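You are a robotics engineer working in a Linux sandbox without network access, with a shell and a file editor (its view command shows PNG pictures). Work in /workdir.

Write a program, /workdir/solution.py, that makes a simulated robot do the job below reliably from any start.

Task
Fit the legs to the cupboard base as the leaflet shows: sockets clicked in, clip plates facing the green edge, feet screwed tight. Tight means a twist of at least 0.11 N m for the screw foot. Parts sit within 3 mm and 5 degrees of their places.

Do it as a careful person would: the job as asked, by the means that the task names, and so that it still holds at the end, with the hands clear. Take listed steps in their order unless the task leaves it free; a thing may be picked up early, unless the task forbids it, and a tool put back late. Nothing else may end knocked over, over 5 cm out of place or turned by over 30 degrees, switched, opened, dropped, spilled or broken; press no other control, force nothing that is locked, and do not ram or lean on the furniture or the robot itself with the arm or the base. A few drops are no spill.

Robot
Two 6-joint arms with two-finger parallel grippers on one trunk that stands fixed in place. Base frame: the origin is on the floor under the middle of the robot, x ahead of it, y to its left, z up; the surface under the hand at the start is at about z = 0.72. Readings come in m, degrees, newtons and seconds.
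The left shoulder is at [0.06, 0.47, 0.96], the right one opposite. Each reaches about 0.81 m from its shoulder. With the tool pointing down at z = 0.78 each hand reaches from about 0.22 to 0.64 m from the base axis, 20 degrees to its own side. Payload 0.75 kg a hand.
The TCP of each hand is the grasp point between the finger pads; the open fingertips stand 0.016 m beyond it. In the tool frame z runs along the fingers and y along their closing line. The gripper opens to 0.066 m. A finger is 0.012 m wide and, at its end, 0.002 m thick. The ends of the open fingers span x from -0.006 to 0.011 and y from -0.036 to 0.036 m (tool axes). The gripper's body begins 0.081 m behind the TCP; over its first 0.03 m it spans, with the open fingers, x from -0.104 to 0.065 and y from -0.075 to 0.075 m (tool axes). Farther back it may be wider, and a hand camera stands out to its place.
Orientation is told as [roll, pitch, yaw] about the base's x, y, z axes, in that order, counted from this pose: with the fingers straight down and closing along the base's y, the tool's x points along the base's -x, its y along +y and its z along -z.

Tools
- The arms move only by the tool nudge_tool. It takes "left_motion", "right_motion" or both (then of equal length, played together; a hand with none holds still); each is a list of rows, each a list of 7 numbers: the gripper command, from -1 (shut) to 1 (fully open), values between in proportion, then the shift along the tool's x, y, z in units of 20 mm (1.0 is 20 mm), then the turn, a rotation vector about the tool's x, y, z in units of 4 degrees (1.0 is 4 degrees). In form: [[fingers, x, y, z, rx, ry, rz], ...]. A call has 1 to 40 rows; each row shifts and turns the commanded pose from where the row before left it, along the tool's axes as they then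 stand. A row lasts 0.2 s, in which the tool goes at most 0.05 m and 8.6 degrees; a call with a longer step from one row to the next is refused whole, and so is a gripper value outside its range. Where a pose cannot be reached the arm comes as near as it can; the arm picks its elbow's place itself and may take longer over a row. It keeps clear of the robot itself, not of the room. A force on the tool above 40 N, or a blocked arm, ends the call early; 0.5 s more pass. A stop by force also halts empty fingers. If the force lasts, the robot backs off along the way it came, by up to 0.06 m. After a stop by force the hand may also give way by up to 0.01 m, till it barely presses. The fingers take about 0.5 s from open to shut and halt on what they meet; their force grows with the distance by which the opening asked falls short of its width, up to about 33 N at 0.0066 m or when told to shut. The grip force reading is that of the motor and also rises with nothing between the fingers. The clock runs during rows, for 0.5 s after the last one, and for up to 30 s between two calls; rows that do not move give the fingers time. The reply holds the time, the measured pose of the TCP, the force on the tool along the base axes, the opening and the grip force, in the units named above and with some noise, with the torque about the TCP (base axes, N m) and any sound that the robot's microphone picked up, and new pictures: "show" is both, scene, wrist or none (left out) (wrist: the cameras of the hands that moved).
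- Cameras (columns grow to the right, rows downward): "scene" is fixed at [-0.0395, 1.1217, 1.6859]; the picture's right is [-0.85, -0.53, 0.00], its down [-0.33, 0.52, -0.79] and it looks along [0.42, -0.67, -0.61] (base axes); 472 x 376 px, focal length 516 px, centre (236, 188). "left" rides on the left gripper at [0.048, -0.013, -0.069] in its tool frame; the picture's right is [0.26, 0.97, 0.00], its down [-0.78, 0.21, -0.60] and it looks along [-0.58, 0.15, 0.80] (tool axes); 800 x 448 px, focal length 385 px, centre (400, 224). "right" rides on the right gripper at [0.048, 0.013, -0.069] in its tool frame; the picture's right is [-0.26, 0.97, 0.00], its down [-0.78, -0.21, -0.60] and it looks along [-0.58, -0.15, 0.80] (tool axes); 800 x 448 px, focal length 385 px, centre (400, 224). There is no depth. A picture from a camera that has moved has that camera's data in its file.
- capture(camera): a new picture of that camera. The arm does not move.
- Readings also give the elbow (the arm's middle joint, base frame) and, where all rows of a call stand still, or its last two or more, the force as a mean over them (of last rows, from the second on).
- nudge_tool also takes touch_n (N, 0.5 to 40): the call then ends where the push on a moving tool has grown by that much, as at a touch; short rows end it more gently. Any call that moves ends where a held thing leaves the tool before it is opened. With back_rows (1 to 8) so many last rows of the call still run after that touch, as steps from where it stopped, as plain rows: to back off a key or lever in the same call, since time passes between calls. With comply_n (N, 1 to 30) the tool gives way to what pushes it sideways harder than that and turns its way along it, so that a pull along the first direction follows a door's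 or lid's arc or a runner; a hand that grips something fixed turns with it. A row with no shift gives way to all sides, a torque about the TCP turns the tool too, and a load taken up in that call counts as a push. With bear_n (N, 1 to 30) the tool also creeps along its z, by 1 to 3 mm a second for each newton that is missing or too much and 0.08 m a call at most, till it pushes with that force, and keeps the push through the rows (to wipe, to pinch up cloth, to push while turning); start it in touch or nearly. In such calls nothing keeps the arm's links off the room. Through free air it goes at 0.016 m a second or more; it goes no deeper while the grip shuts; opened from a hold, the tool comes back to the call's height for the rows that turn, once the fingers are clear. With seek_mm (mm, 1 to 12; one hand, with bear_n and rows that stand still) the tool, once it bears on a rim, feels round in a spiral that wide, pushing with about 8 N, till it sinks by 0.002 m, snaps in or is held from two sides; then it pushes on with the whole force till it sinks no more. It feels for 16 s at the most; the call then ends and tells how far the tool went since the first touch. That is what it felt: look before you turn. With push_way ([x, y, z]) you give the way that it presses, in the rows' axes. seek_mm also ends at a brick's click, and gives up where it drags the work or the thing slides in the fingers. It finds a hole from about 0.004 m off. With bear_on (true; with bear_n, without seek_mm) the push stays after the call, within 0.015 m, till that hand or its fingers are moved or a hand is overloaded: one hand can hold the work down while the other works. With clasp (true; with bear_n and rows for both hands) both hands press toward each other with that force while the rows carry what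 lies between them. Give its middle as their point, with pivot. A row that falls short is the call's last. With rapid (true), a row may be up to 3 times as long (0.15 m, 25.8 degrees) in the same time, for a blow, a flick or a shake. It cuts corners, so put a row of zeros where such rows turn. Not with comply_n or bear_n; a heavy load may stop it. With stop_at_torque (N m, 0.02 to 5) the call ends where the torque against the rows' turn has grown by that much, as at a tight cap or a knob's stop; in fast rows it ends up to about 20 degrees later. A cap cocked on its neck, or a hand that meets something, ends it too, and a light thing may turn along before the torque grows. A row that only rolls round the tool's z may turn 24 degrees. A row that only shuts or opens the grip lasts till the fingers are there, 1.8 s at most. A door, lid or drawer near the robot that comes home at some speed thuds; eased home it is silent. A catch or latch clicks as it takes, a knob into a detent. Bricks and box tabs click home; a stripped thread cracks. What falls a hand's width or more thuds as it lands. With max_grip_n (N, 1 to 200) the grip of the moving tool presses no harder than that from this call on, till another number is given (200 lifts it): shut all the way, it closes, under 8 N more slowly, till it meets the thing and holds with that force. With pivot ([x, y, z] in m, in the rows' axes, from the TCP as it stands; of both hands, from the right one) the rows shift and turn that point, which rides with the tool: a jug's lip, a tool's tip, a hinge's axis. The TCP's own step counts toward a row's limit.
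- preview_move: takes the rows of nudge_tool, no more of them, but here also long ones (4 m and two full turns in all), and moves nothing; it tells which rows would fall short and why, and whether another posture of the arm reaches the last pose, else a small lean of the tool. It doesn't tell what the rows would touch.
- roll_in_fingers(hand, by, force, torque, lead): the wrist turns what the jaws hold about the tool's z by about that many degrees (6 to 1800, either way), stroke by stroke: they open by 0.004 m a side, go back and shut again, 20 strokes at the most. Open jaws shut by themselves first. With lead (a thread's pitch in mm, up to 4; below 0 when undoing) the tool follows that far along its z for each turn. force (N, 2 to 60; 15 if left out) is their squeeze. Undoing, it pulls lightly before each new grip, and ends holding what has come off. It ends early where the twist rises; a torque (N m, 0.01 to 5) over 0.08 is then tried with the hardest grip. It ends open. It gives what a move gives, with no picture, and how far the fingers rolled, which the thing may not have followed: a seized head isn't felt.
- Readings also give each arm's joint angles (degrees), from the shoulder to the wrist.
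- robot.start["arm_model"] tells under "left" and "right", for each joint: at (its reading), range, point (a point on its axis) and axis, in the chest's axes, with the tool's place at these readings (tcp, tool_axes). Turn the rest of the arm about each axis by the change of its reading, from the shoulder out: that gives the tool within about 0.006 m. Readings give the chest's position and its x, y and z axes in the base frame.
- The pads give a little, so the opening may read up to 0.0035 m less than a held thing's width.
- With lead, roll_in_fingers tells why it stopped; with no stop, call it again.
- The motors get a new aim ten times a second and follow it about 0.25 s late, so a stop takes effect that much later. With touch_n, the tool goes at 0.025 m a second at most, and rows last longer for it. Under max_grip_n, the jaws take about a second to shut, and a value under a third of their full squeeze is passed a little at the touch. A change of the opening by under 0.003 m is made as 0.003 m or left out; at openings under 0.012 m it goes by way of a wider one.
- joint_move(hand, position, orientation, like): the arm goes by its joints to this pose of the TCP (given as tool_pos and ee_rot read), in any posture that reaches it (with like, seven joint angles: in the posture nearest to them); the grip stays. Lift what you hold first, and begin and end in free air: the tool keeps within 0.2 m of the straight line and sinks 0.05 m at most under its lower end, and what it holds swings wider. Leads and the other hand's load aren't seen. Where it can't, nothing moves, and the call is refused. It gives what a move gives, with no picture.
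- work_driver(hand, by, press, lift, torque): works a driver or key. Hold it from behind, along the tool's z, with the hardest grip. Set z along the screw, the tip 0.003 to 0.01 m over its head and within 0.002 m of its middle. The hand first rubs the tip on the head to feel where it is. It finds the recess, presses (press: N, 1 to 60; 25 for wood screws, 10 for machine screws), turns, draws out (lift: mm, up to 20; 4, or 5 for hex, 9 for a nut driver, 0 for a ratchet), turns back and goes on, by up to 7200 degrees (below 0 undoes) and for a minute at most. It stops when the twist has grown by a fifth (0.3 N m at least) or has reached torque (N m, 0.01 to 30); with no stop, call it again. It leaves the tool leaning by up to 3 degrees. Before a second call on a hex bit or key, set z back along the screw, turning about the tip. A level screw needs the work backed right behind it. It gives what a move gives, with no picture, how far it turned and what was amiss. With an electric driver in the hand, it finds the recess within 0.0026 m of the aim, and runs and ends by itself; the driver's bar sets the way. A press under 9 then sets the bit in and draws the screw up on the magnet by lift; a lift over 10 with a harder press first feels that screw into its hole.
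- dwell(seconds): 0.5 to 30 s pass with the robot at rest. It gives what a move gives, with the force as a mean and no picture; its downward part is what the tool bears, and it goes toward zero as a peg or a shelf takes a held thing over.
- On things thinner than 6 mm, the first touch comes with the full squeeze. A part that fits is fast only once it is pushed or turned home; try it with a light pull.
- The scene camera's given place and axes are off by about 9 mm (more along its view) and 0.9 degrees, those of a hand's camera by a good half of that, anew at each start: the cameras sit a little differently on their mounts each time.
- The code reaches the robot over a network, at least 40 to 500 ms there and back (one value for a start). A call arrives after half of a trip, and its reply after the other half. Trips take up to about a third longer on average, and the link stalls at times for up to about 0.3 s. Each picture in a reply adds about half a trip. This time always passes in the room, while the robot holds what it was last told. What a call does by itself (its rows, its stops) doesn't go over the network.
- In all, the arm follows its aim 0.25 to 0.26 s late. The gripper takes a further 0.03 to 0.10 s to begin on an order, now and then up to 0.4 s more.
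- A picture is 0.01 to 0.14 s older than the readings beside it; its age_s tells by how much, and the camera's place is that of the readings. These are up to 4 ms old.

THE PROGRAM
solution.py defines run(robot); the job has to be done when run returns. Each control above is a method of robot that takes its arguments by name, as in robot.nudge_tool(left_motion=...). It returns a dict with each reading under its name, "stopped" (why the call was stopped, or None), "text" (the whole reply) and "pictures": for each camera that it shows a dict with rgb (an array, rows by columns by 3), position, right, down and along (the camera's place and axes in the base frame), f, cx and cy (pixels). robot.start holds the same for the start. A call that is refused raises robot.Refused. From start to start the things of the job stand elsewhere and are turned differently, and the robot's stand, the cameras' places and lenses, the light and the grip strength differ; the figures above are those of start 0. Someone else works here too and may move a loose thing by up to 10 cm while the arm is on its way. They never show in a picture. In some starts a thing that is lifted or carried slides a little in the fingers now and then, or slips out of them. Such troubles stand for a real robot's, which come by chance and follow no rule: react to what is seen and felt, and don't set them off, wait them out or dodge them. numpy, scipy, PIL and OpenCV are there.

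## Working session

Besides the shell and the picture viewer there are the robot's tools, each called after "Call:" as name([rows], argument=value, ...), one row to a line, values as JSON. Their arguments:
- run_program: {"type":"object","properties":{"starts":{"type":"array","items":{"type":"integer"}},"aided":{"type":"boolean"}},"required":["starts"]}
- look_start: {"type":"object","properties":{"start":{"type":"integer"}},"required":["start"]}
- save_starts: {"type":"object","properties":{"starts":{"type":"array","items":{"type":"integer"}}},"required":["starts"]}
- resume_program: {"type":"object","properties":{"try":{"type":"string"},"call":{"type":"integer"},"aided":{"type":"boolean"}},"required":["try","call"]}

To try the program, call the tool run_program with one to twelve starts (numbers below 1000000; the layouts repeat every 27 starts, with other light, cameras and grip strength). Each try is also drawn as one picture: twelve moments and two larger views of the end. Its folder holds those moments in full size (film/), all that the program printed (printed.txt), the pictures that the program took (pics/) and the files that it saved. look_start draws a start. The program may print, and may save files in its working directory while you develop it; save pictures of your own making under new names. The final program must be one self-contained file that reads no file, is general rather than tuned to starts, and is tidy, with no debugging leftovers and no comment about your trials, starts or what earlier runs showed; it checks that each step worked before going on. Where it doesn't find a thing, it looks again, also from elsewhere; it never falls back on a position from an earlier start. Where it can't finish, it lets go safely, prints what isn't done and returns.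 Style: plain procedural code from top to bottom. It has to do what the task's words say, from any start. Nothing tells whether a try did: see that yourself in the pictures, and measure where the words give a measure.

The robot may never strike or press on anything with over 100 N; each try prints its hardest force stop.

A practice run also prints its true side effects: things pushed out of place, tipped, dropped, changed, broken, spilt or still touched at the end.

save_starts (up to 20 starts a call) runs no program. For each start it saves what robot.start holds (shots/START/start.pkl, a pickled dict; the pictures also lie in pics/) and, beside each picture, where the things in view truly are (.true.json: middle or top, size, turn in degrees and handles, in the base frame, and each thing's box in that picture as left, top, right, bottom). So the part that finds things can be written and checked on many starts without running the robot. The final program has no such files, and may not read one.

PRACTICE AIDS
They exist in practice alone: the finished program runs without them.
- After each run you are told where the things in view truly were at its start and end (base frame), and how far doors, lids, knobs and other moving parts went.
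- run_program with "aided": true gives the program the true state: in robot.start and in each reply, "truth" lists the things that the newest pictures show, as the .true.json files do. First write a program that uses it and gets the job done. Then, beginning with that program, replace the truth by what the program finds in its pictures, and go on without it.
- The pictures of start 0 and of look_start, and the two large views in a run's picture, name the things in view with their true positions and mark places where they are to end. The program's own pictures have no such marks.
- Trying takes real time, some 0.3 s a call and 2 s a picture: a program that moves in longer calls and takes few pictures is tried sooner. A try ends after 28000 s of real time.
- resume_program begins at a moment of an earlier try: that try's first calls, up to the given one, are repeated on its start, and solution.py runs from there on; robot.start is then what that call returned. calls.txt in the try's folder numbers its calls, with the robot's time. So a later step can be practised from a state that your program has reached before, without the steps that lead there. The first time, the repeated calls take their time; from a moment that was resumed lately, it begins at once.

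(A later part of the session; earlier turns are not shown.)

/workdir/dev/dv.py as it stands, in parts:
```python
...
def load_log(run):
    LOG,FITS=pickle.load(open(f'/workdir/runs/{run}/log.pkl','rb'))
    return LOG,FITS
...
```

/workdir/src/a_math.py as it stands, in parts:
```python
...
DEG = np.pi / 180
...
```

View /workdir/pics/m1.png

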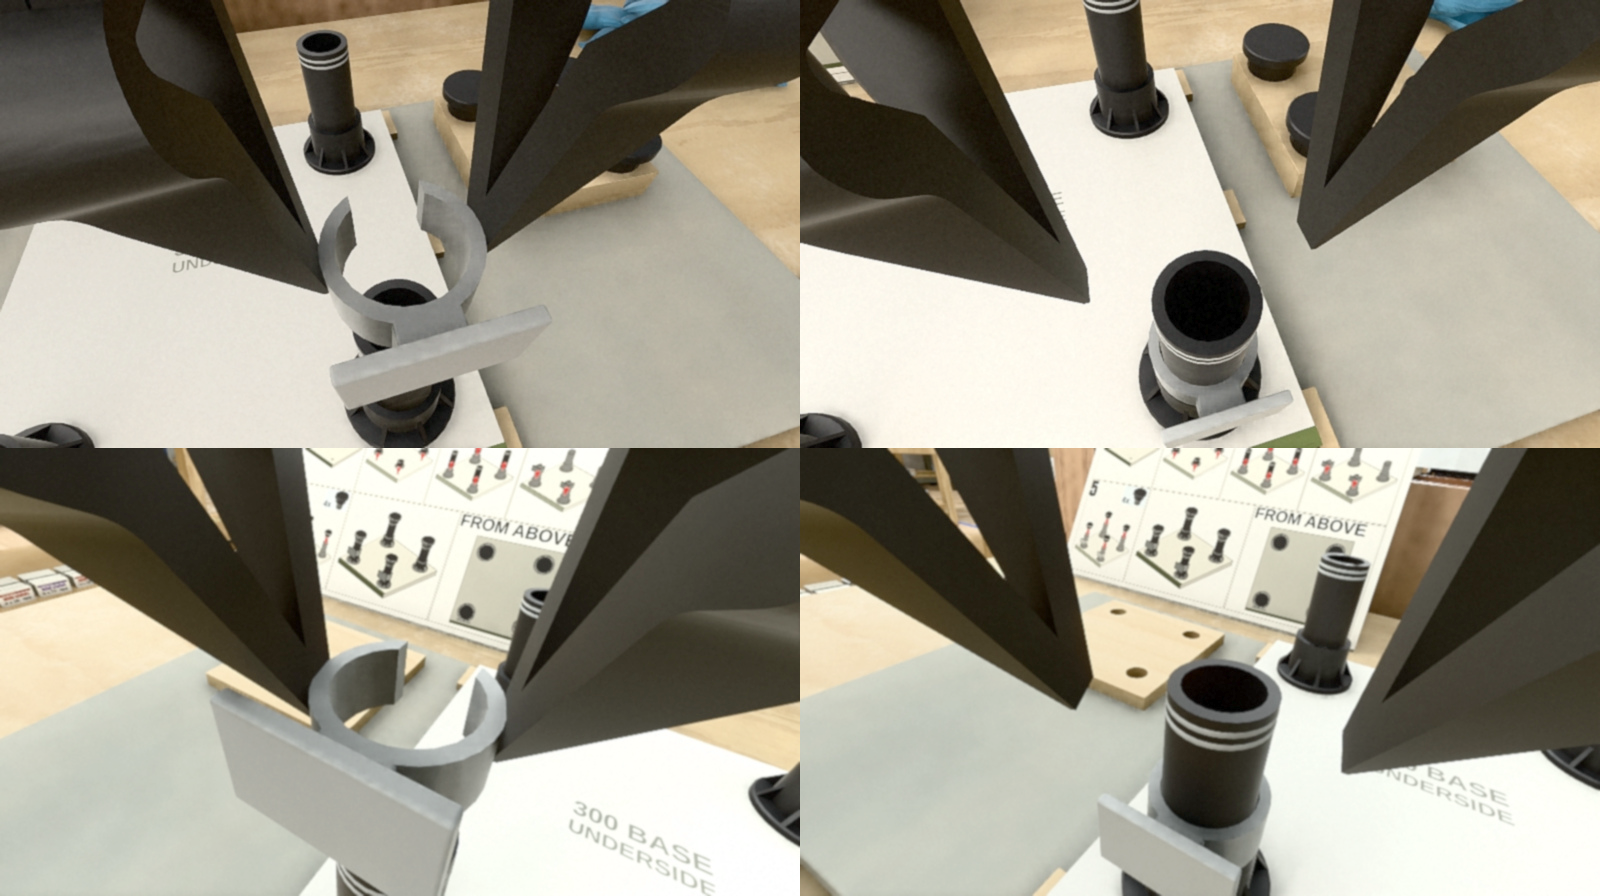

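```bash
cd /workdir && sed -n '/^#219 /,/^#233 /p' runs/014_start2/say.txt | sed -E 's/ +/ /g' | cut -c1-230;  sed -n '/^#253 /,/^#263 /p' runs/014_start2/say.txt | sed -E 's/ +/ /g' | cut -c1-230; python - <<'E'
import sys; sys.path.insert(0,'dev')
from dv import *
L,F=load_log('014_start2')
for i in range(223,232):
    l=L[i]; print(i+1,((l['q']-l['aim'])/DEG).round(1), (l['q']/DEG).round(1))
E
```

```text
#219 travel<take_hold<bring r t459 n13 [-154.2 -272.7 811.5] q [ 33 21 111 -1 47 85] F [-5 -3 2] w60.0 
 see sight_resting<take_hold<bring clip leg None ok worth 0.79 212/270 moved [-1.7 0.4 1.3 1. 1.1 -0.2] lean 1.8 TRUE [-159 -265 751] tilt 0 yaw -143.0 err [-0.9 -0.5 0.8] dyaw 1
#220 take_hold<bring r t462 n6 [-157.8 -269.5 765.7] q [ 32 27 112 2 40 83] F [0 1 4] w60.0 
#221 take_hold<bring r t463 n3 [-154.9 -271.1 754.2] q [ 32 29 112 2 38 83] F [-4 -2 4] w60.0 
#222 set_fingers<take_hold<bring r t465 n1 [-153.2 -270.2 754. ] q [ 32 29 111 2 39 83] F [-6 -5 4] w39.8 
#223 carry_to<bring r t467 n6 [-156.5 -272. 787.9] q [ 32 24 112 1 44 83] F [ 5 3 -4] w39.8 low [-157.6 -270.7 772.5] 
#224 travel<hover_over<put_on_leg r t471 n16 [-93.3 -90.7 892. ] q [46 44 52 -2 83 46] F [1 1 2] w39.8 low [-94.5 -90.8 876.7] 
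 see sight_held<hover_over<put_on_leg clip leg None ok worth 0.51 117/228 moved [ 0.8 0.3 -3. 0.2 -3.7 1.2] lean 4.1 TRUE [-101 -90 887] tilt 3 yaw -89.0 err [ 0.7 -0.5 -0.4] dyaw 0
#225 carry_to<put_on_leg<bring r t473 n6 [-95.6 -90. 869. ] q [45 48 50 2 84 46] F [-9 -8 -1] w39.8 low [-96.7 -89.5 850.9] 
#226 settle<put_on_leg<bring r t474 n1 [-93.1 -90.3 867.8] q [45 49 49 1 85 46] F [ -9 -10 -2] w39.8 low [-94.2 -90. 849.8] 
#227 settle<put_on_leg<bring r t475 n1 [-94.3 -89.7 867. ] q [45 48 50 2 84 46] F [10 10 0] w39.8 low [-95.4 -89.3 848.9] 
#228 carry_to<put_on_leg<bring r t477 n4 [-94. -91. 853.] q [45 49 51 1 83 46] F [-2 -2 1] w39.8 low [-95. -90.8 835. ] 
#229 carry_to<put_on_leg<bring r t479 n9 [-94.4 -89. 805.7] q [45 52 53 2 77 46] F [-1 -2 4] w39.8 low [-95.5 -88.7 787.7] 
#230 ease<draw_back<let_go r t481 n2 [-93.6 -88.8 806.3] q [45 53 53 1 77 46] F [5 4 0] w39.8 low [-94.7 -88.5 788.2] 
#231 set_fingers<draw_back<let_go r t482 n1 [-93.5 -88.9 806.4] q [45 52 53 1 77 46] F [-3 -2 0] w59.8 
#232 draw_back<let_go<put_on_leg r t485 n9 [-88. -89.1 868.4] q [45 50 47 1 86 46] F [ 5 6 -2] w59.8 
 see sight_resting<let_go<put_on_leg clip leg 2 ok worth 0.48 124/257 moved [ 0.1 -0.1 -1.8 0.1 0.2 0.1] lean 0.5 TRUE [-101 -88 801] tilt 0 yaw -90.0 err [ 0. -0.5 -1.8] dyaw 0
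DONE clip 2
STEP clip 3
 state 232
PLAN clip [-95. 87.9] cpu 0.0 left cost 5.2 tilt 20 from [-189.2 -80.5 728.9] relay None
#233 travel<park<travel r t490 n20 [-280.6 -481.3 976.7] q [ -1 -28 131 0 78 -1] F [5 1 2] w59.8 
#253 carry_to<put_on_leg<bring l t527 n4 [-93.6 86.4 875. ] q [-52 35 75 25 62 -75] F [ 0 0 -4] w38.6 low [-92.9 86.3 858.1] 
 see sight_held<put_on_leg<bring clip leg None ok worth 0.50 125/251 moved [-0.1 -0.1 0.3 -0.3 1.1 0.1] lean 1.1 TRUE [-97 88 870] tilt 1 yaw -91.0 err [-2.6 -1.7 1.3] dyaw 1
#254 carry_to<put_on_leg<bring l t529 n2 [-96.8 88. 865.5] q [-52 35 77 27 60 -77] F [ 1 -1 2] w38.6 low [-96.1 87.9 848.7] 
#255 settle<put_on_leg<bring l t530 n1 [-96.1 87.4 866.1] q [-52 36 77 27 61 -77] F [-4 6 0] w38.6 low [-95.5 87.4 849.3] 
#256 settle<put_on_leg<bring l t531 n1 [-98.3 87.4 865.8] q [-53 35 77 27 61 -77] F [ 6 -8 -1] w38.6 low [-97.6 87.4 849. ] 
#257 settle<put_on_leg<bring l t532 n1 [-97.6 87.3 865.5] q [-52 35 77 26 61 -77] F [-6 6 0] w38.6 low [-97. 87.2 848.8] 
#258 carry_to<put_on_leg<bring l t534 n4 [-96.9 88. 852.4] q [-52 36 78 27 59 -78] F [ 0 -1 2] w38.6 low [-96.4 88. 835.6] 
#259 carry_to<put_on_leg<bring l t536 n9 [-96.7 87.8 805.6] q [-52 41 80 29 53 -81] F [-2 0 5] w38.6 low [-96.1 87.8 788.8] 
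#260 ease<draw_back<let_go l t537 n2 [-96.7 87.7 805.6] q [-52 41 80 29 53 -81] F [ 0 -1 -1] w38.6 low [-96.1 87.7 788.8] 
#261 set_fingers<draw_back<let_go l t538 n1 [-96.6 87.7 805.7] q [-52 41 80 29 53 -81] F [ 0 -1 -1] w59.8 
#262 draw_back<let_go<put_on_leg l t541 n9 [-119.9 82.1 858.9] q [-55 34 81 27 60 -80] F [ 1 -1 -4] w59.8 
 see sight_resting<let_go<put_on_leg clip leg 3 ok worth 0.56 155/276 moved [ 0.1 0.1 1.5 0.1 0.2 -0.5] lean 0.3 TRUE [-101 89 801] tilt 0 yaw -91.0 err [-1.5 -1.2 1.5] dyaw 0
DONE clip 3
STEP foot 0
 state 262
PLAN foot [ 95.7 -88. ] cpu 0.4 right cost 1.1 tilt 35 from [ 109.8 -205.2 762. ] relay None
#263 travel<park<travel l t547 n21 [-284.2 453.7 978.8] q [ 0 -28 131 -1 77 0] F [ 4 -1 1] w59.8 
224 [-0.2 -1.2  0.1  0.1 -0.1  0.3] [45.8 44.1 52.3 -1.5 82.7 46.5]
225 [ 0.  -1.2  0.9  0.  -0.5  0. ] [44.8 47.7 50.2  1.8 84.2 46.2]
226 [-0.2 -0.7  0.   0.5  0.2 -0.1] [44.8 48.5 48.8  1.2 85.  46.2]
227 [-0.3  1.9 -0.3  0.1  0.2 -0.2] [44.8 48.1 49.8  1.6 84.2 46.2]
228 [-0.3 -0.7 -0.4  0.4  0.5 -0.2] [44.8 49.  50.8  1.1 82.6 46.3]
229 [-0.1 -0.4 -1.1  0.1  1.  -0. ] [44.9 52.5 53.4  1.5 76.6 45.8]
230 [-0.1  0.7 -0.3  0.2  0.2 -0.1] [44.9 52.6 53.1  1.4 76.8 45.8]
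231 [-0.1  0.6 -0.2  0.2  0.1 -0. ] [44.9 52.5 53.2  1.4 76.6 45.8]
232 [ 0.   1.9  0.1  0.2 -0.  -0. ] [44.6 49.7 46.5  1.  86.  46.1]
```

```bash
cd /workdir && python - <<'E'
import sys; sys.path.insert(0,'dev')
from dv import *
L,F=load_log('014_start2')
last=None
for i,l in enumerate(L):
    if i<225 or not l.get('truth'): continue
    c=[(t['yaw'],np.round(np.array(t['centre'])*1e3).astype(int).tolist()) for t in l['truth'] if 'clip' in t['name'] and t['centre'][1]<0]
    if c and c!=last: print(i+1,l['tag'],l['hand'],c); last=c
print(len(L))
E
cat runs/014_start2/printed.txt | tail -5; tail -32 runs/014_start2/say.txt | sed -E 's/ +/ /g' | cut -c1-200
```

```text
226 settle<put_on_leg<bring right [(-125.0, [345, -67, 733]), (-90.0, [439, -79, 864])]
227 settle<put_on_leg<bring right [(-125.0, [345, -67, 733]), (-90.0, [437, -79, 863])]
228 carry_to<put_on_leg<bring right [(-125.0, [345, -67, 733]), (-90.0, [438, -80, 849])]
229 carry_to<put_on_leg<bring right [(-125.0, [345, -67, 733]), (-90.0, [438, -79, 801])]
230 ease<draw_back<let_go right [(-125.0, [345, -67, 733]), (-90.0, [439, -78, 802])]
231 set_fingers<draw_back<let_go right [(-125.0, [345, -67, 733]), (-90.0, [439, -78, 801])]
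238 set_fingers<take_hold<bring left [(-125.0, [344, -67, 733]), (-90.0, [439, -78, 801])]
239 carry_to<bring left [(-125.0, [344, -67, 767]), (-90.0, [439, -78, 801])]
240 travel<hover_over<put_on_leg left [(-90.0, [439, -78, 801])]
241 carry_to<put_on_leg<bring left [(-90.0, [438, -78, 801])]
345
STROKES 0 right tilt 50 span 90
#327 travel<screw_in r t702 n18 [ 96.3 -88.5 902.3] q [ 24 65 25 42 65 -64] F [5 3 3] w66.0 
 see sight_resting<screw_in foot leg 0 FAILED worth 0.17 76/100 moved [-2. -1.4 0.7 0.8 -1.1 -0.4] lean 1.4 TRUE [ 95 -88 854] tilt 0 yaw -99.0 err [-0.9 -1.7 0.7]
#328 ease<draw_back<screw_in r t703 n2 [ 98.1 -89.1 909.2] q [ 24 65 23 42 66 -62] F [-9 -4 -1] w66.0 
#329 set_fingers<draw_back<screw_in r t704 n1 [ 98.3 -89. 909.7] q [ 24 65 23 42 66 -62] F [-8 -4 -1] w66.0 
#330 draw_back<screw_in r t706 n7 [ 90.7 -133.8 949.8] q [ 20 52 40 44 65 -68] F [15 7 0] w66.0 
 see sight_resting<screw_in foot leg 0 FAILED worth -0.03 45/51 moved [-1.5 -1.7 0.5 0.9 -0.8 -0. ] lean 1.2 TRUE [ 95 -88 854] tilt 0 yaw -99.0 err [-0.4 -2. 0.4]
#331 travel<look<find_again r t709 n8 [ 28.3 -181.9 954.9] q [ 29 48 35 4 89 -33] F [ 4 1 -2] w66.0 
#332 travel<look<find_again r t712 n11 [-23. -74.6 945.3] q [ 46 52 29 -12 87 42] F [ -9 -10 -2] w66.0 
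 see sight_resting<find_again<screw_in foot leg 0 ok worth 0.88 107/121 moved [-0. 0.3 -0.2 -0.2 -0.1 -1.1] lean 0.4 TRUE [ 95 -88 854] tilt 0 yaw -99.0 err [ 1. -0. -0.3]
STROKES 0 right tilt 50 span 90
#333 travel<screw_in r t717 n18 [ 95.9 -88. 905.7] q [ 24 64 25 43 65 -64] F [-4 -1 0] w66.0 
 see sight_resting<screw_in foot leg 0 FAILED worth 0.19 78/94 moved [-1.9 -1.8 0.5 1. -1.1 0.2] lean 1.4 TRUE [ 95 -88 854] tilt 0 yaw -99.0 err [-0.9 -1.8 0.3]
#334 ease<draw_back<screw_in r t718 n2 [ 97.6 -88.7 909.3] q [ 24 64 24 42 65 -63] F [-6 -3 -1] w66.0 
#335 set_fingers<draw_back<screw_in r t719 n1 [ 97.7 -88.6 909.6] q [ 24 64 24 42 65 -63] F [-4 -2 -1] w66.0 
#336 draw_back<screw_in r t722 n7 [ 90.3 -133.5 949.6] q [ 20 52 40 45 65 -68] F [15 5 0] w66.0 
 see sight_resting<screw_in foot leg 0 FAILED worth -0.05 44/51 moved [-1.1 -1.5 0.2 0.9 -0.6 0.6] lean 0.9 TRUE [ 95 -88 854] tilt 0 yaw -99.0 err [-0.1 -1.6 -0.1]
#337 travel<look<find_again r t724 n8 [ 29.7 -181.6 957.5] q [ 29 48 33 4 89 -33] F [ 6 3 -1] w66.0 
#338 travel<look<find_again r t728 n11 [-22.3 -74.4 945.5] q [ 46 52 28 -12 87 42] F [-6 -8 -2] w66.0 
 see sight_resting<find_again<screw_in foot leg 0 ok worth 0.86 102/119 moved [-0. -0.2 0. 0.1 -0.1 0.1] lean 0.4 TRUE [ 95 -88 854] tilt 0 yaw -99.0 err [ 1. -0.2 -0.3]
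STROKES 0 right tilt 50 span 90
#339 travel<screw_in r t732 n18 [ 95.8 -89.3 897.6] q [ 24 65 25 43 65 -64] F [6 2 2] w66.0 
 see sight_resting<screw_in foot leg 0 FAILED worth 0.20 75/95 moved [-2. -1.6 0.8 1. -1.1 0.3] lean 1.5 TRUE [ 95 -88 854] tilt 0 yaw -99.0 err [-1. -1.8 0.5]
#340 ease<draw_back<screw_in r t733 n1 [ 97.6 -89.8 904.1] q [ 24 65 24 42 65 -63] F [-9 -3 -2] w66.0 
#341 set_fingers<draw_back<screw_in r t734 n1 [ 97.8 -89.7 905. ] q [ 24 65 24 42 65 -62] F [-8 -4 -1] w66.0 
#342 draw_back<screw_in r t737 n9 [ 89.9 -134.9 946.1] q [ 20 52 41 44 65 -68] F [14 6 0] w66.0 
 see sight_resting<screw_in foot leg 0 FAILED worth 0.15 51/57 moved [-1. -1.3 0.2 0.8 -0.6 0.4] lean 1.0 TRUE [ 95 -88 854] tilt 0 yaw -99.0 err [-0. -1.5 -0. ]
#343 travel<look<find_again r t740 n8 [ 28.3 -182. 959.2] q [ 30 47 34 4 89 -33] F [-1 0 -3] w66.0 
#344 travel<look<find_again r t743 n11 [-21.7 -73.2 945.8] q [ 46 53 27 -12 87 42] F [-10 -11 -4] w66.0 
 see sight_resting<find_again<screw_in foot leg 0 ok worth 0.86 102/119 moved [ 0.1 -0. 0.3 -0. 0. 0.4] lean 0.4 TRUE [ 95 -88 854] tilt 0 yaw -99.0 err [ 1.1 -0.2 0. ]
GAVE UP foot 0
#345 travel<park r t748 n20 [-280.2 -478.4 979.1] q [ 0 -28 131 0 78 0] F [5 0 2] w66.0 
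```

```bash
cd /workdir && python - <<'E'
import sys; sys.path.insert(0,'dev')
from dv import *
for run in ('014_start2','015_start2','018_start2'):
  L,F=load_log(run); last={}
  for i,l in enumerate(L):
    if not l.get('truth'): continue
    for t in l['truth']:
        if 'clip' in t['name'] and t['centre'][2]>.79 and t['centre'][2]<.81:
            k=t['centre'][1]<0; c=t['yaw']
            if last.get(k)!=c: print(run,i+1,l['tag'][:30],l['hand'],k,c,end=' | '); last[k]=c
  print()
E
grep -n "clip" runs/014_start2/calls.txt | head -3; ls runs/014_start2/film
```

```text
014_start2 229 carry_to<put_on_leg<bring right True -90.0 | 014_start2 259 carry_to<put_on_leg<bring left False -91.0 | 
015_start2 1 travel<park<travel left False -91.0 | 015_start2 1 travel<park<travel left True -90.0 | 015_start2 43 ease<stroke<main left False -92.0 | 015_start2 44 set_fingers<stroke<main left False -91.0 | 015_start2 58 stroke<main left False -92.0 | 015_start2 72 stroke<main left False -93.0 | 015_start2 81 stroke<main left False -94.0 | 015_start2 82 ease<stroke<main left True -102.0 | 015_start2 83 set_fingers<stroke<main left False -93.0 | 015_start2 88 stroke<main left False -94.0 | 015_start2 89 stroke<main left False -95.0 | 015_start2 98 stroke<main left False -96.0 | 015_start2 99 stroke<main left False -95.0 | 015_start2 100 stroke<main left False -96.0 | 015_start2 108 stroke<main left False -97.0 | 015_start2 109 stroke<main left False -98.0 | 015_start2 110 ease<stroke<main left False -99.0 | 015_start2 111 set_fingers<stroke<main left False -97.0 | 
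018_start2 1 probe<main left False -97.0 | 018_start2 1 probe<main left True -102.0 | 018_start2 14 set_fingers<main left False -94.0 | 018_start2 17 set_fingers<main left False -95.0 | 018_start2 19 set_fingers<main left False -96.0 | 018_start2 32 set_fingers<main left False -97.0 | 018_start2 35 set_fingers<main left False -96.0 | 018_start2 45 main left False -95.0 | 018_start2 86 turn<main left False -96.0 | 018_start2 122 turn<main left False -97.0 | 
00_0s.png
01_37s.png
02_64s.png
03_99s.png
04_131s.png
05_188s.png
06_238s.png
07_329s.png
08_409s.png
09_566s.png
10_663s.png
11_748s.png
```

View /workdir/runs/014_start2/film.png

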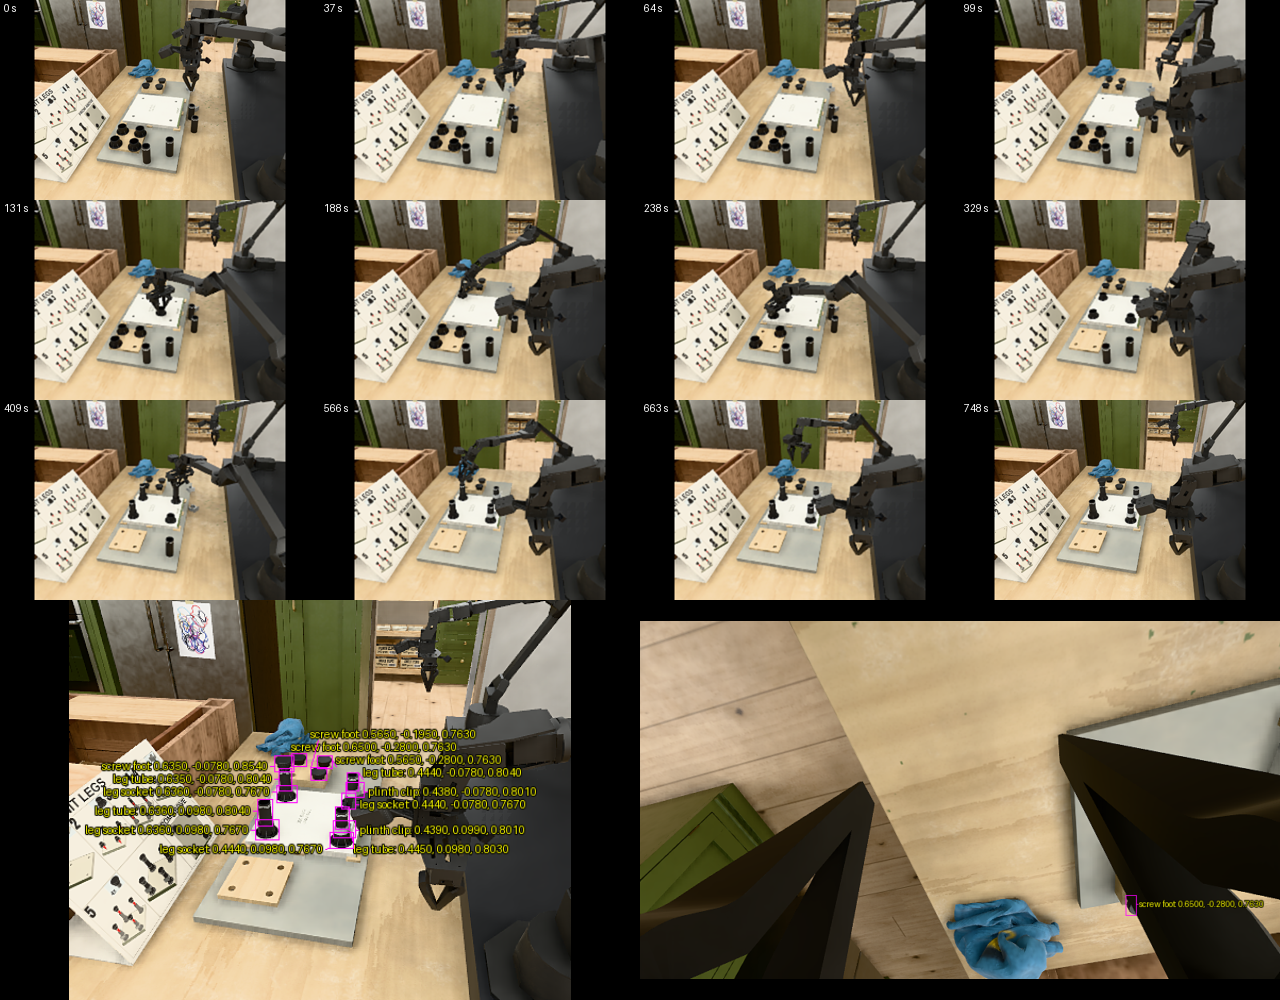

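```bash
cd /workdir && grep -E "^#|PLAN" runs/015_start2/say.txt | sed -E 's/ +/ /g' | cut -c1-130 | head -44; python - <<'E'
import sys; sys.path.insert(0,'dev')
from dv import *
for run in ('015_start2',):
  L,F=load_log(run); last={}
  for i,l in enumerate(L):
    if not l.get('truth'): continue
    for t in l['truth']:
        if 'clip' in t['name'] and t['centre'][2]>.79 and t['centre'][1]<0: print(i+1,t['yaw'],end=' | ')
E
```

```text
PLAN foot [-95.1 87.5] cpu 0.6 right cost 0.7 tilt 30 from [ 109.8 -205.2 762. ] relay None
#1 travel<park<travel l t547 n21 [-284.4 453.7 978.8] q [ 0 -28 132 0 77 0] F [ 6 -1 1] w59.8 
#2 travel<take_hold<bring r t551 n18 [ 82.2 -218. 828.9] q [25 43 73 3 33 -6] F [-9 -4 2] w65.8 
#3 take_hold<bring<main r t554 n6 [ 104. -205.3 787.5] q [25 52 64 3 34 -6] F [-9 -5 1] w65.8 
#4 take_hold<bring<main r t555 n3 [ 109.6 -203. 777.3] q [25 54 61 3 34 -6] F [-11 -5 2] w65.8 
#5 settle<take_hold<bring r t556 n1 [ 110.3 -203.1 777.4] q [25 54 61 3 34 -6] F [-6 -2 2] w65.8 
#6 settle<take_hold<bring r t557 n1 [ 109.4 -205.6 776.6] q [25 54 61 2 35 -6] F [ 1 1 -4] w65.8 
#7 set_fingers<take_hold<bring r t559 n1 [ 110. -206.1 777.8] q [25 54 61 3 35 -6] F [8 5 0] w47.8 
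#8 carry_to<bring<main r t561 n6 [ 111.5 -205.3 814.7] q [25 51 60 2 39 -5] F [ 2 1 -4] w47.8 low [ 112.7 -204.7 774.7] 
#9 travel<hover_over<put_on_leg r t565 n19 [-93.7 86.6 915.6] q [56 60 23 0 67 -3] F [1 1 3] w47.8 low [-92.8 87.2 875.6] 
#10 carry_to<put_on_leg<bring r t568 n6 [-94.2 87.5 890.8] q [56 56 35 1 57 -4] F [10 14 -1] w47.8 low [-94.2 88. 852.2] 
#11 settle<put_on_leg<bring r t569 n1 [-94.6 86.2 885.3] q [56 56 36 1 57 -4] F [6 8 2] w47.8 low [-95. 86.7 846.8] 
#12 settle<put_on_leg<bring r t570 n1 [-94.4 86.4 886.6] q [56 57 35 1 57 -4] F [ -9 -13 -1] w47.8 low [-94.8 86.8 848.1] 
#13 carry_to<put_on_leg<bring r t571 n4 [-94.8 87.2 873.6] q [56 57 36 1 55 -4] F [1 1 2] w47.8 low [-95.2 87.6 835. ] 
#14 carry_to<put_on_leg<bring r t572 n1 [-95.3 88.2 872.5] q [56 57 37 1 54 -4] F [ 9 14 0] w47.8 low [-95.6 88.8 834. ] 
#15 press_home<put_on_leg<bring r t574 n4 [-95.7 88.3 872.3] q [56 57 37 1 54 -4] F [-7 -8 5] w47.8 low [-96. 88.9 833.8] 
#16 press_home<put_on_leg<bring r t575 n1 [-95.7 88. 872. ] q [56 57 38 1 54 -4] F [ 4 9 13] w47.8 low [-95.9 88.7 833.5] 
#17 press_home<put_on_leg<bring r t576 n1 [-95.7 88. 872.2] q [56 57 38 2 54 -4] F [ 4 10 17] w47.8 low [-96. 88.7 833.6] 
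#18 press_home<put_on_leg<bring r t577 n1 [-95.6 87.7 872.1] q [56 57 38 2 54 -4] F [ 3 7 16] w47.8 low [-95.9 88.4 833.5] 
#19 ease<draw_back<let_go r t579 n5 [-95.4 87.9 875.5] q [56 57 37 2 54 -5] F [-6 -9 -3] w47.8 low [-95.7 88.6 836.9] 
#20 set_fingers<draw_back<let_go r t580 n1 [-94.4 87.6 876.1] q [56 57 37 2 55 -4] F [0 0 0] w66.0 
#21 draw_back<let_go<put_on_leg r t582 n9 [-109.4 61.5 930. ] q [56 44 50 2 53 -5] F [ 8 11 0] w66.0 
#22 travel<park<travel r t589 n25 [-279. -481.4 978.2] q [ -1 -28 131 0 78 -1] F [5 1 1] w66.0 
#23 travel<main l t593 n19 [-95.1 88.5 904. ] q [-44 41 57 2 84 -89] F [ 0 -1 3] w65.8 
#24 stroke<main l t595 n4 [-96.1 88.1 873.7] q [-44 42 60 2 79 -89] F [ 2 -1 3] w65.8 
#25 set_fingers<stroke<main l t597 n1 [-96.1 87.6 873. ] q [-44 42 60 2 79 -89] F [1 0 6] w48.3 
#26 stroke<main l t603 n29 [-94.6 87. 871.2] q [-45 43 60 2 79 90] F [ 5 -4 16] w48.1 
#27 ease<stroke<main l t605 n3 [-94.8 87. 872.1] q [-45 43 60 2 79 90] F [-3 3 -1] w48.1 
#28 set_fingers<stroke<main l t606 n1 [-94.6 86.8 872.7] q [-45 43 60 2 79 90] F [-5 4 -2] w66.0 
#29 stroke<main l t613 n29 [-96.9 86.6 875.5] q [-44 42 61 2 78 -89] F [ 6 -6 -1] w66.0 
#30 stroke<main l t614 n1 [-96.9 86.7 871.5] q [-44 42 61 2 78 -90] F [-5 6 -1] w66.0 
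#31 settle<stroke<main l t615 n1 [-96.7 86.4 871.9] q [-44 42 60 2 78 -90] F [ 4 -4 -2] w66.0 
#32 settle<stroke<main l t616 n1 [-96.2 87.1 872.1] q [-44 42 60 2 78 -90] F [ 6 -5 -1] w66.0 
#33 set_fingers<stroke<main l t618 n1 [-96.3 87.3 872.8] q [-44 42 60 2 78 -89] F [ 3 -3 -1] w48.1 
#34 stroke<main l t624 n30 [-94.8 86.7 870.7] q [-45 43 60 2 78 90] F [ 6 -5 16] w48.1 
#35 ease<stroke<main l t626 n3 [-95.3 86.5 872. ] q [-45 43 60 2 79 90] F [-6 5 0] w48.1 
#36 set_fingers<stroke<main l t627 n1 [-95.3 86.4 872.4] q [-45 42 60 2 79 90] F [-3 3 -1] w66.0 
#37 stroke<main l t634 n30 [-97.2 86.7 874.7] q [-44 42 61 2 78 -89] F [ 9 -8 -1] w66.0 
#38 stroke<main l t635 n1 [-97.3 86.7 871.2] q [-44 42 61 2 78 -89] F [-3 3 1] w66.0 
#39 settle<stroke<main l t636 n1 [-96.9 86.5 869.8] q [-44 42 61 2 78 -89] F [-4 4 0] w66.0 
#40 settle<stroke<main l t637 n1 [-96.7 87.3 870.5] q [-44 42 61 2 78 -89] F [ 5 -5 -2] w66.0 
#41 set_fingers<stroke<main l t639 n1 [-96.7 88. 871.5] q [-44 42 61 2 78 -89] F [ 7 -6 0] w48.1 
#42 stroke<main l t645 n30 [-94.6 87. 869.4] q [-45 43 60 2 78 90] F [ 6 -6 17] w48.1 
#43 ease<stroke<main l t647 n3 [-95.3 86.8 869.9] q [-45 42 61 3 78 90] F [ 3 -2 0] w48.1 
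1 -90.0 | 2 -90.0 | 3 -90.0 | 4 -90.0 | 5 -90.0 | 6 -90.0 | 7 -90.0 | 8 -90.0 | 9 -90.0 | 10 -90.0 | 11 -90.0 | 12 -90.0 | 13 -90.0 | 14 -90.0 | 15 -90.0 | 16 -90.0 | 17 -90.0 | 18 -90.0 | 19 -90.0 | 20 -90.0 | 21 -90.0 | 22 -90.0 | 23 -90.0 | 24 -90.0 | 25 -90.0 | 26 -90.0 | 27 -90.0 | 28 -90.0 | 29 -90.0 | 30 -90.0 | 31 -90.0 | 32 -90.0 | 33 -90.0 | 34 -90.0 | 35 -90.0 | 36 -90.0 | 37 -90.0 | 38 -90.0 | 39 -90.0 | 40 -90.0 | 41 -90.0 | 42 -90.0 | 43 -90.0 | 44 -90.0 | 45 -90.0 | 46 -90.0 | 47 -90.0 | 48 -90.0 | 49 -90.0 | 50 -90.0 | 51 -90.0 | 52 -90.0 | 53 -90.0 | 54 -90.0 | 55 -90.0 | 56 -90.0 | 57 -90.0 | 58 -90.0 | 59 -90.0 | 60 -90.0 | 61 -90.0 | 62 -90.0 | 63 -90.0 | 64 -90.0 | 65 -90.0 | 66 -90.0 | 67 -90.0 | 68 -90.0 | 69 -90.0 | 70 -90.0 | 71 -90.0 | 72 -90.0 | 73 -90.0 | 74 -90.0 | 75 -90.0 | 76 -90.0 | 77 -90.0 | 78 -90.0 | 79 -90.0 | 80 -90.0 | 81 -90.0 | 82 -102.0 | 83 -102.0 | 84 -102.0 | 85 -102.0 | 86 -102.0 | 87 -102.0 | 88 -102.0 | 89 -102.0 | 90 -102.0 | 91 -102.0 | 92 -102.0 | 93 -102.0 | 94 -102.0 | 95 -102.0 | 96 -102.0 | 97 -102.0 | 98 -102.0 | 99 -102.0 | 100 -102.0 | 101 -102.0 | 102 -102.0 | 103 -102.0 | 104 -102.0 | 105 -102.0 | 106 -102.0 | 107 -102.0 | 108 -102.0 | 109 -102.0 | 110 -102.0 | 111 -102.0 | 112 -102.0 | 
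```

```bash
cd /workdir && python - <<'E'
import sys; sys.path.insert(0,'dev')
from dv import *
L,F=load_log('015_start2')
for i in (79,80,81,82,83):
    l=L[i]; print(i+1,l['tag'],l['t'],l['ex'])
    for t in l['truth']:
        if abs(t['centre'][0]-.444)<.02 and abs(t['centre'][1]+.078)<.02 or 'panel' in t['name']: print('   ',{k:v for k,v in t.items() if k not in('box','handles')})
E
ls runs/015_start2/pics | tail -30 | tr '\n' ' '; ls runs/018_start2/pics | head -8 | tr '\n' ' '
```

```text
80 stroke<main 746.2 []
    {'name': 'leg tube', 'centre': [0.444, -0.078, 0.804], 'size': [0.032, 0.032, 0.085], 'yaw': -59.0, 'tilt': 0, 'foot_top_z': [0.761, 0.846]}
    {'name': 'plinth clip', 'centre': [0.438, -0.078, 0.801], 'size': [0.044, 0.048, 0.026], 'yaw': -90.0, 'tilt': 0, 'foot_top_z': [0.788, 0.814]}
    {'name': 'leg socket', 'centre': [0.444, -0.078, 0.767], 'size': [0.058, 0.058, 0.042], 'yaw': -122.0, 'tilt': 0, 'foot_top_z': [0.746, 0.788]}
    {'name': 'cupboard base panel', 'centre': [0.54, 0.01, 0.747], 'size': [0.264, 0.28, 0.018], 'yaw': -90.0, 'tilt': 0, 'foot_top_z': [0.738, 0.756]}
81 stroke<main 750.1 []
    {'name': 'leg tube', 'centre': [0.444, -0.078, 0.804], 'size': [0.032, 0.032, 0.085], 'yaw': -59.0, 'tilt': 0, 'foot_top_z': [0.761, 0.846]}
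    {'name': 'plinth clip', 'centre': [0.438, -0.078, 0.801], 'size': [0.044, 0.048, 0.026], 'yaw': -90.0, 'tilt': 0, 'foot_top_z': [0.788, 0.814]}
    {'name': 'leg socket', 'centre': [0.444, -0.078, 0.767], 'size': [0.058, 0.058, 0.042], 'yaw': -122.0, 'tilt': 0, 'foot_top_z': [0.746, 0.788]}
    {'name': 'cupboard base panel', 'centre': [0.54, 0.01, 0.747], 'size': [0.264, 0.28, 0.018], 'yaw': -90.0, 'tilt': 0, 'foot_top_z': [0.738, 0.756]}
82 ease<stroke<main 751.7 []
    {'name': 'leg tube', 'centre': [0.444, -0.078, 0.804], 'size': [0.032, 0.032, 0.085], 'yaw': -60.0, 'tilt': 0, 'foot_top_z': [0.761, 0.846]}
    {'name': 'plinth clip', 'centre': [0.438, -0.077, 0.801], 'size': [0.044, 0.048, 0.026], 'yaw': -102.0, 'tilt': 0, 'foot_top_z': [0.788, 0.814]}
    {'name': 'leg socket', 'centre': [0.444, -0.078, 0.767], 'size': [0.058, 0.058, 0.042], 'yaw': -122.0, 'tilt': 0, 'foot_top_z': [0.746, 0.788]}
    {'name': 'cupboard base panel', 'centre': [0.54, 0.01, 0.747], 'size': [0.264, 0.28, 0.018], 'yaw': -90.0, 'tilt': 0, 'foot_top_z': [0.738, 0.756]}
83 set_fingers<stroke<main 752.9 []
    {'name': 'leg tube', 'centre': [0.444, -0.078, 0.804], 'size': [0.032, 0.032, 0.085], 'yaw': -60.0, 'tilt': 0, 'foot_top_z': [0.761, 0.846]}
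    {'name': 'plinth clip', 'centre': [0.438, -0.077, 0.801], 'size': [0.044, 0.048, 0.026], 'yaw': -102.0, 'tilt': 0, 'foot_top_z': [0.788, 0.814]}
    {'name': 'leg socket', 'centre': [0.444, -0.078, 0.767], 'size': [0.058, 0.058, 0.042], 'yaw': -122.0, 'tilt': 0, 'foot_top_z': [0.746, 0.788]}
    {'name': 'cupboard base panel', 'centre': [0.54, 0.01, 0.747], 'size': [0.264, 0.28, 0.018], 'yaw': -90.0, 'tilt': 0, 'foot_top_z': [0.738, 0.756]}
84 stroke<main 759.7 []
    {'name': 'leg tube', 'centre': [0.444, -0.078, 0.804], 'size': [0.032, 0.032, 0.085], 'yaw': -60.0, 'tilt': 0, 'foot_top_z': [0.761, 0.846]}
    {'name': 'plinth clip', 'centre': [0.438, -0.077, 0.801], 'size': [0.044, 0.048, 0.026], 'yaw': -102.0, 'tilt': 0, 'foot_top_z': [0.788, 0.814]}
    {'name': 'leg socket', 'centre': [0.444, -0.078, 0.767], 'size': [0.058, 0.058, 0.042], 'yaw': -122.0, 'tilt': 0, 'foot_top_z': [0.746, 0.788]}
    {'name': 'cupboard base panel', 'centre': [0.54, 0.01, 0.747], 'size': [0.264, 0.28, 0.018], 'yaw': -90.0, 'tilt': 0, 'foot_top_z': [0.738, 0.756]}
361_left.json 361_left.png 370_left.json 370_left.png 378_left.json 378_left.png 385_left.json 385_left.png 393_left.json 393_left.png 395_left.json 395_left.png 402_left.json 402_left.png 403_left.json 403_left.png 404_left.json 404_left.png 412_left.json 412_left.png 414_left.json 414_left.png 415_left.json 415_left.png 422_left.json 422_left.png 423_left.json 423_left.png 424_left.json 424_left.png 490_right.json 490_right.png 490_scene.json 490_scene.png 495_left.json 495_left.png 495_scene.json 495_scene.png 
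```

```bash
cd /workdir && grep -h -E "PROBE|SYNC" runs/01[678]_start2/say.txt | cut -c1-200; cat dev/x2.py | head -40; grep -E "dq" runs/015_start2/say.txt | cut -c1-120 | head -20
```

```text
PROBE pure before [-0.0, 0.7, -0.4, 0.01, 0.4, 0.06]
PROBE pure after [-0.01, 0.87, 0.02, -0.05, 0.01, -0.04]
PROBE 3mm before [0.03, 0.55, 0.29, 0.06, -0.19, -0.06]
PROBE 3mm after [0.06, 1.23, -1.39, 0.01, 0.76, -0.03]
PROBE 10mm before [-0.01, 1.25, -0.75, 0.07, 0.25, -0.01]
PROBE 10mm after [0.06, 0.33, 0.9, 0.22, -0.23, -0.0]
PROBE after joint_move [-0.03, 1.28, 0.93, 0.09, -0.32, -0.08]
PROBE after follow [0.01, 1.54, 0.08, 0.12, 0.02, 0.21]
PROBE after fingers [0.07, 1.75, -0.02, -0.03, 0.17, 0.19]
PROBE first [-1.48, 1.61, -1.3, 0.73, 0.8, -1.1]
SYNC moved [1.36, -0.04, 1.18, -0.19, -0.25, 0.86] 1.0
PROBE synced [0.03, 1.41, 0.64, 0.01, -0.2, 0.08]
PROBE grips [-0.0, 1.51, 0.32, 0.08, 0.09, 0.1]
PROBE pushes [0.11, 1.72, -0.18, 0.07, 0.31, -0.02]
SYNC moved [0.03, 0.01, 0.15, -0.07, 0.05, 0.04] 1.0
def main(robot):
    job={"robot": robot, "reply": robot.start, "parts": [], **{hand: new_arm(robot.start, hand) for hand in HANDS}}
    follow(job,job['right'],[PARKED]); arm=job['left']
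    rim=np.array([.44,.1,.92]); toward=heading(rim-arm['model'][6:9])
    def tool(a,off): return shift(*rim)@aimed(toward+a*DEG,0)@shift(*-np.array(off))
    def probe(tag,home):
        out=[]
        for s in (1,-1):
            drive(job,arm,[home+s*2*DEG,home+s*2*DEG,home,home]); out.append((arm['q']-home)/DEG)
        say('PROBE',tag,np.mean(out,axis=0).round(2).tolist())
    for name,off,pairs in (('pure',(0,0,0),3),('3mm',(.003,0,.007),3),('10mm',(.01,0,.007),3)):
        qs=[in_reach(arm,tool(a,off)) for a in np.linspace(90,-90,29)]
        drive(job,arm,row_steps(arm['aim'],qs[0],.03)); probe(name+' before',qs[0])
        for _ in range(pairs): drive(job,arm,qs[1:]); drive(job,arm,qs[::-1][1:])
        probe(name+' after',qs[0])
    T=shift(*SHOULDERS['left'])@forward(qs[0]); rot=Rotation.from_matrix((T@FINGERS_DOWN)[:3,:3]).as_euler('xyz',degrees=True)
    r=robot.joint_move(hand='left',position=T[:3,3].tolist(),orientation=rot.tolist(),like=job['reply']['left_joint angles']); note_reply(job,r); say(r['text'][:900])
    probe('after joint_move',qs[0])
    qs=[in_reach(arm,tool(a,(.003,0,.007))) for a in np.linspace(90,-90,29)]
    drive(job,arm,row_steps(arm['aim'],qs[0],.03))
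    for _ in range(3): follow(job,arm,qs[1:]); follow(job,arm,qs[::-4][1:])
    drive(job,arm,qs[:1]); probe('after follow',qs[0])
    for _ in range(3): set_fingers(job,arm,0); set_fingers(job,arm,.066)
    probe('after fingers',qs[0])
DEV['main']=main
   M [0.1, 0.0, 0.04] dq [0.04, -0.59, -2.01, 0.16, 0.78, -0.42]
   M [0.03, 0.16, 0.09] dq [-0.17, -0.57, -2.33, 0.35, 1.03, -0.87]
   M [0.09, -0.08, 0.02] dq [-0.28, -0.63, -2.11, 0.42, 0.7, -0.78]
   M [-0.31, -0.4, 0.02] dq [-0.36, -0.22, -2.33, 0.48, 0.77, -0.88]
   M [0.12, 0.21, 0.07] dq [-0.69, -0.64, -2.47, 0.58, 1.22, -1.25]
   M [0.16, 0.16, 0.04] dq [-0.66, -1.06, -2.08, 0.39, 0.85, -1.03]
   M [-0.04, -0.11, 0.11] dq [-0.9, -0.57, -2.34, 0.89, 0.87, -1.89]
   M [0.03, 0.23, 0.12] dq [-1.14, -1.17, -1.77, 0.37, 0.86, -1.87]
   M [0.16, 0.29, 0.12] dq [-1.03, -0.77, -2.41, 0.53, 1.39, -1.92]
   M [-0.03, 0.24, 0.13] dq [-1.1, -3.67, -1.97, 0.3, 0.29, -1.93]
   M [-0.15, -0.06, 0.17] dq [-1.21, -3.67, -1.93, 0.5, 0.29, -2.05]
   M [0.11, 0.2, 0.19] dq [-1.17, -3.48, -2.29, 0.63, 0.54, -2.13]
   M [0.35, 0.25, 0.11] dq [-1.24, -0.77, -1.55, 0.67, 1.32, -1.89]
   M [-0.02, 0.02, 0.1] dq [-1.24, -0.86, -1.36, 0.71, 0.98, -2.21]
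   M [0.02, 0.17, 0.15] dq [-1.27, -0.63, -1.79, 0.59, 1.12, -2.03]
   M [0.33, 0.24, 0.11] dq [-1.17, -0.99, -0.98, 0.84, 1.03, -1.79]
   M [0.23, 0.22, 0.13] dq [-1.34, -0.77, -1.43, 0.7, 1.18, -1.84]
   M [0.08, 0.37, 0.23] dq [-1.5, -0.65, -1.63, 0.29, 1.06, -2.43]
```

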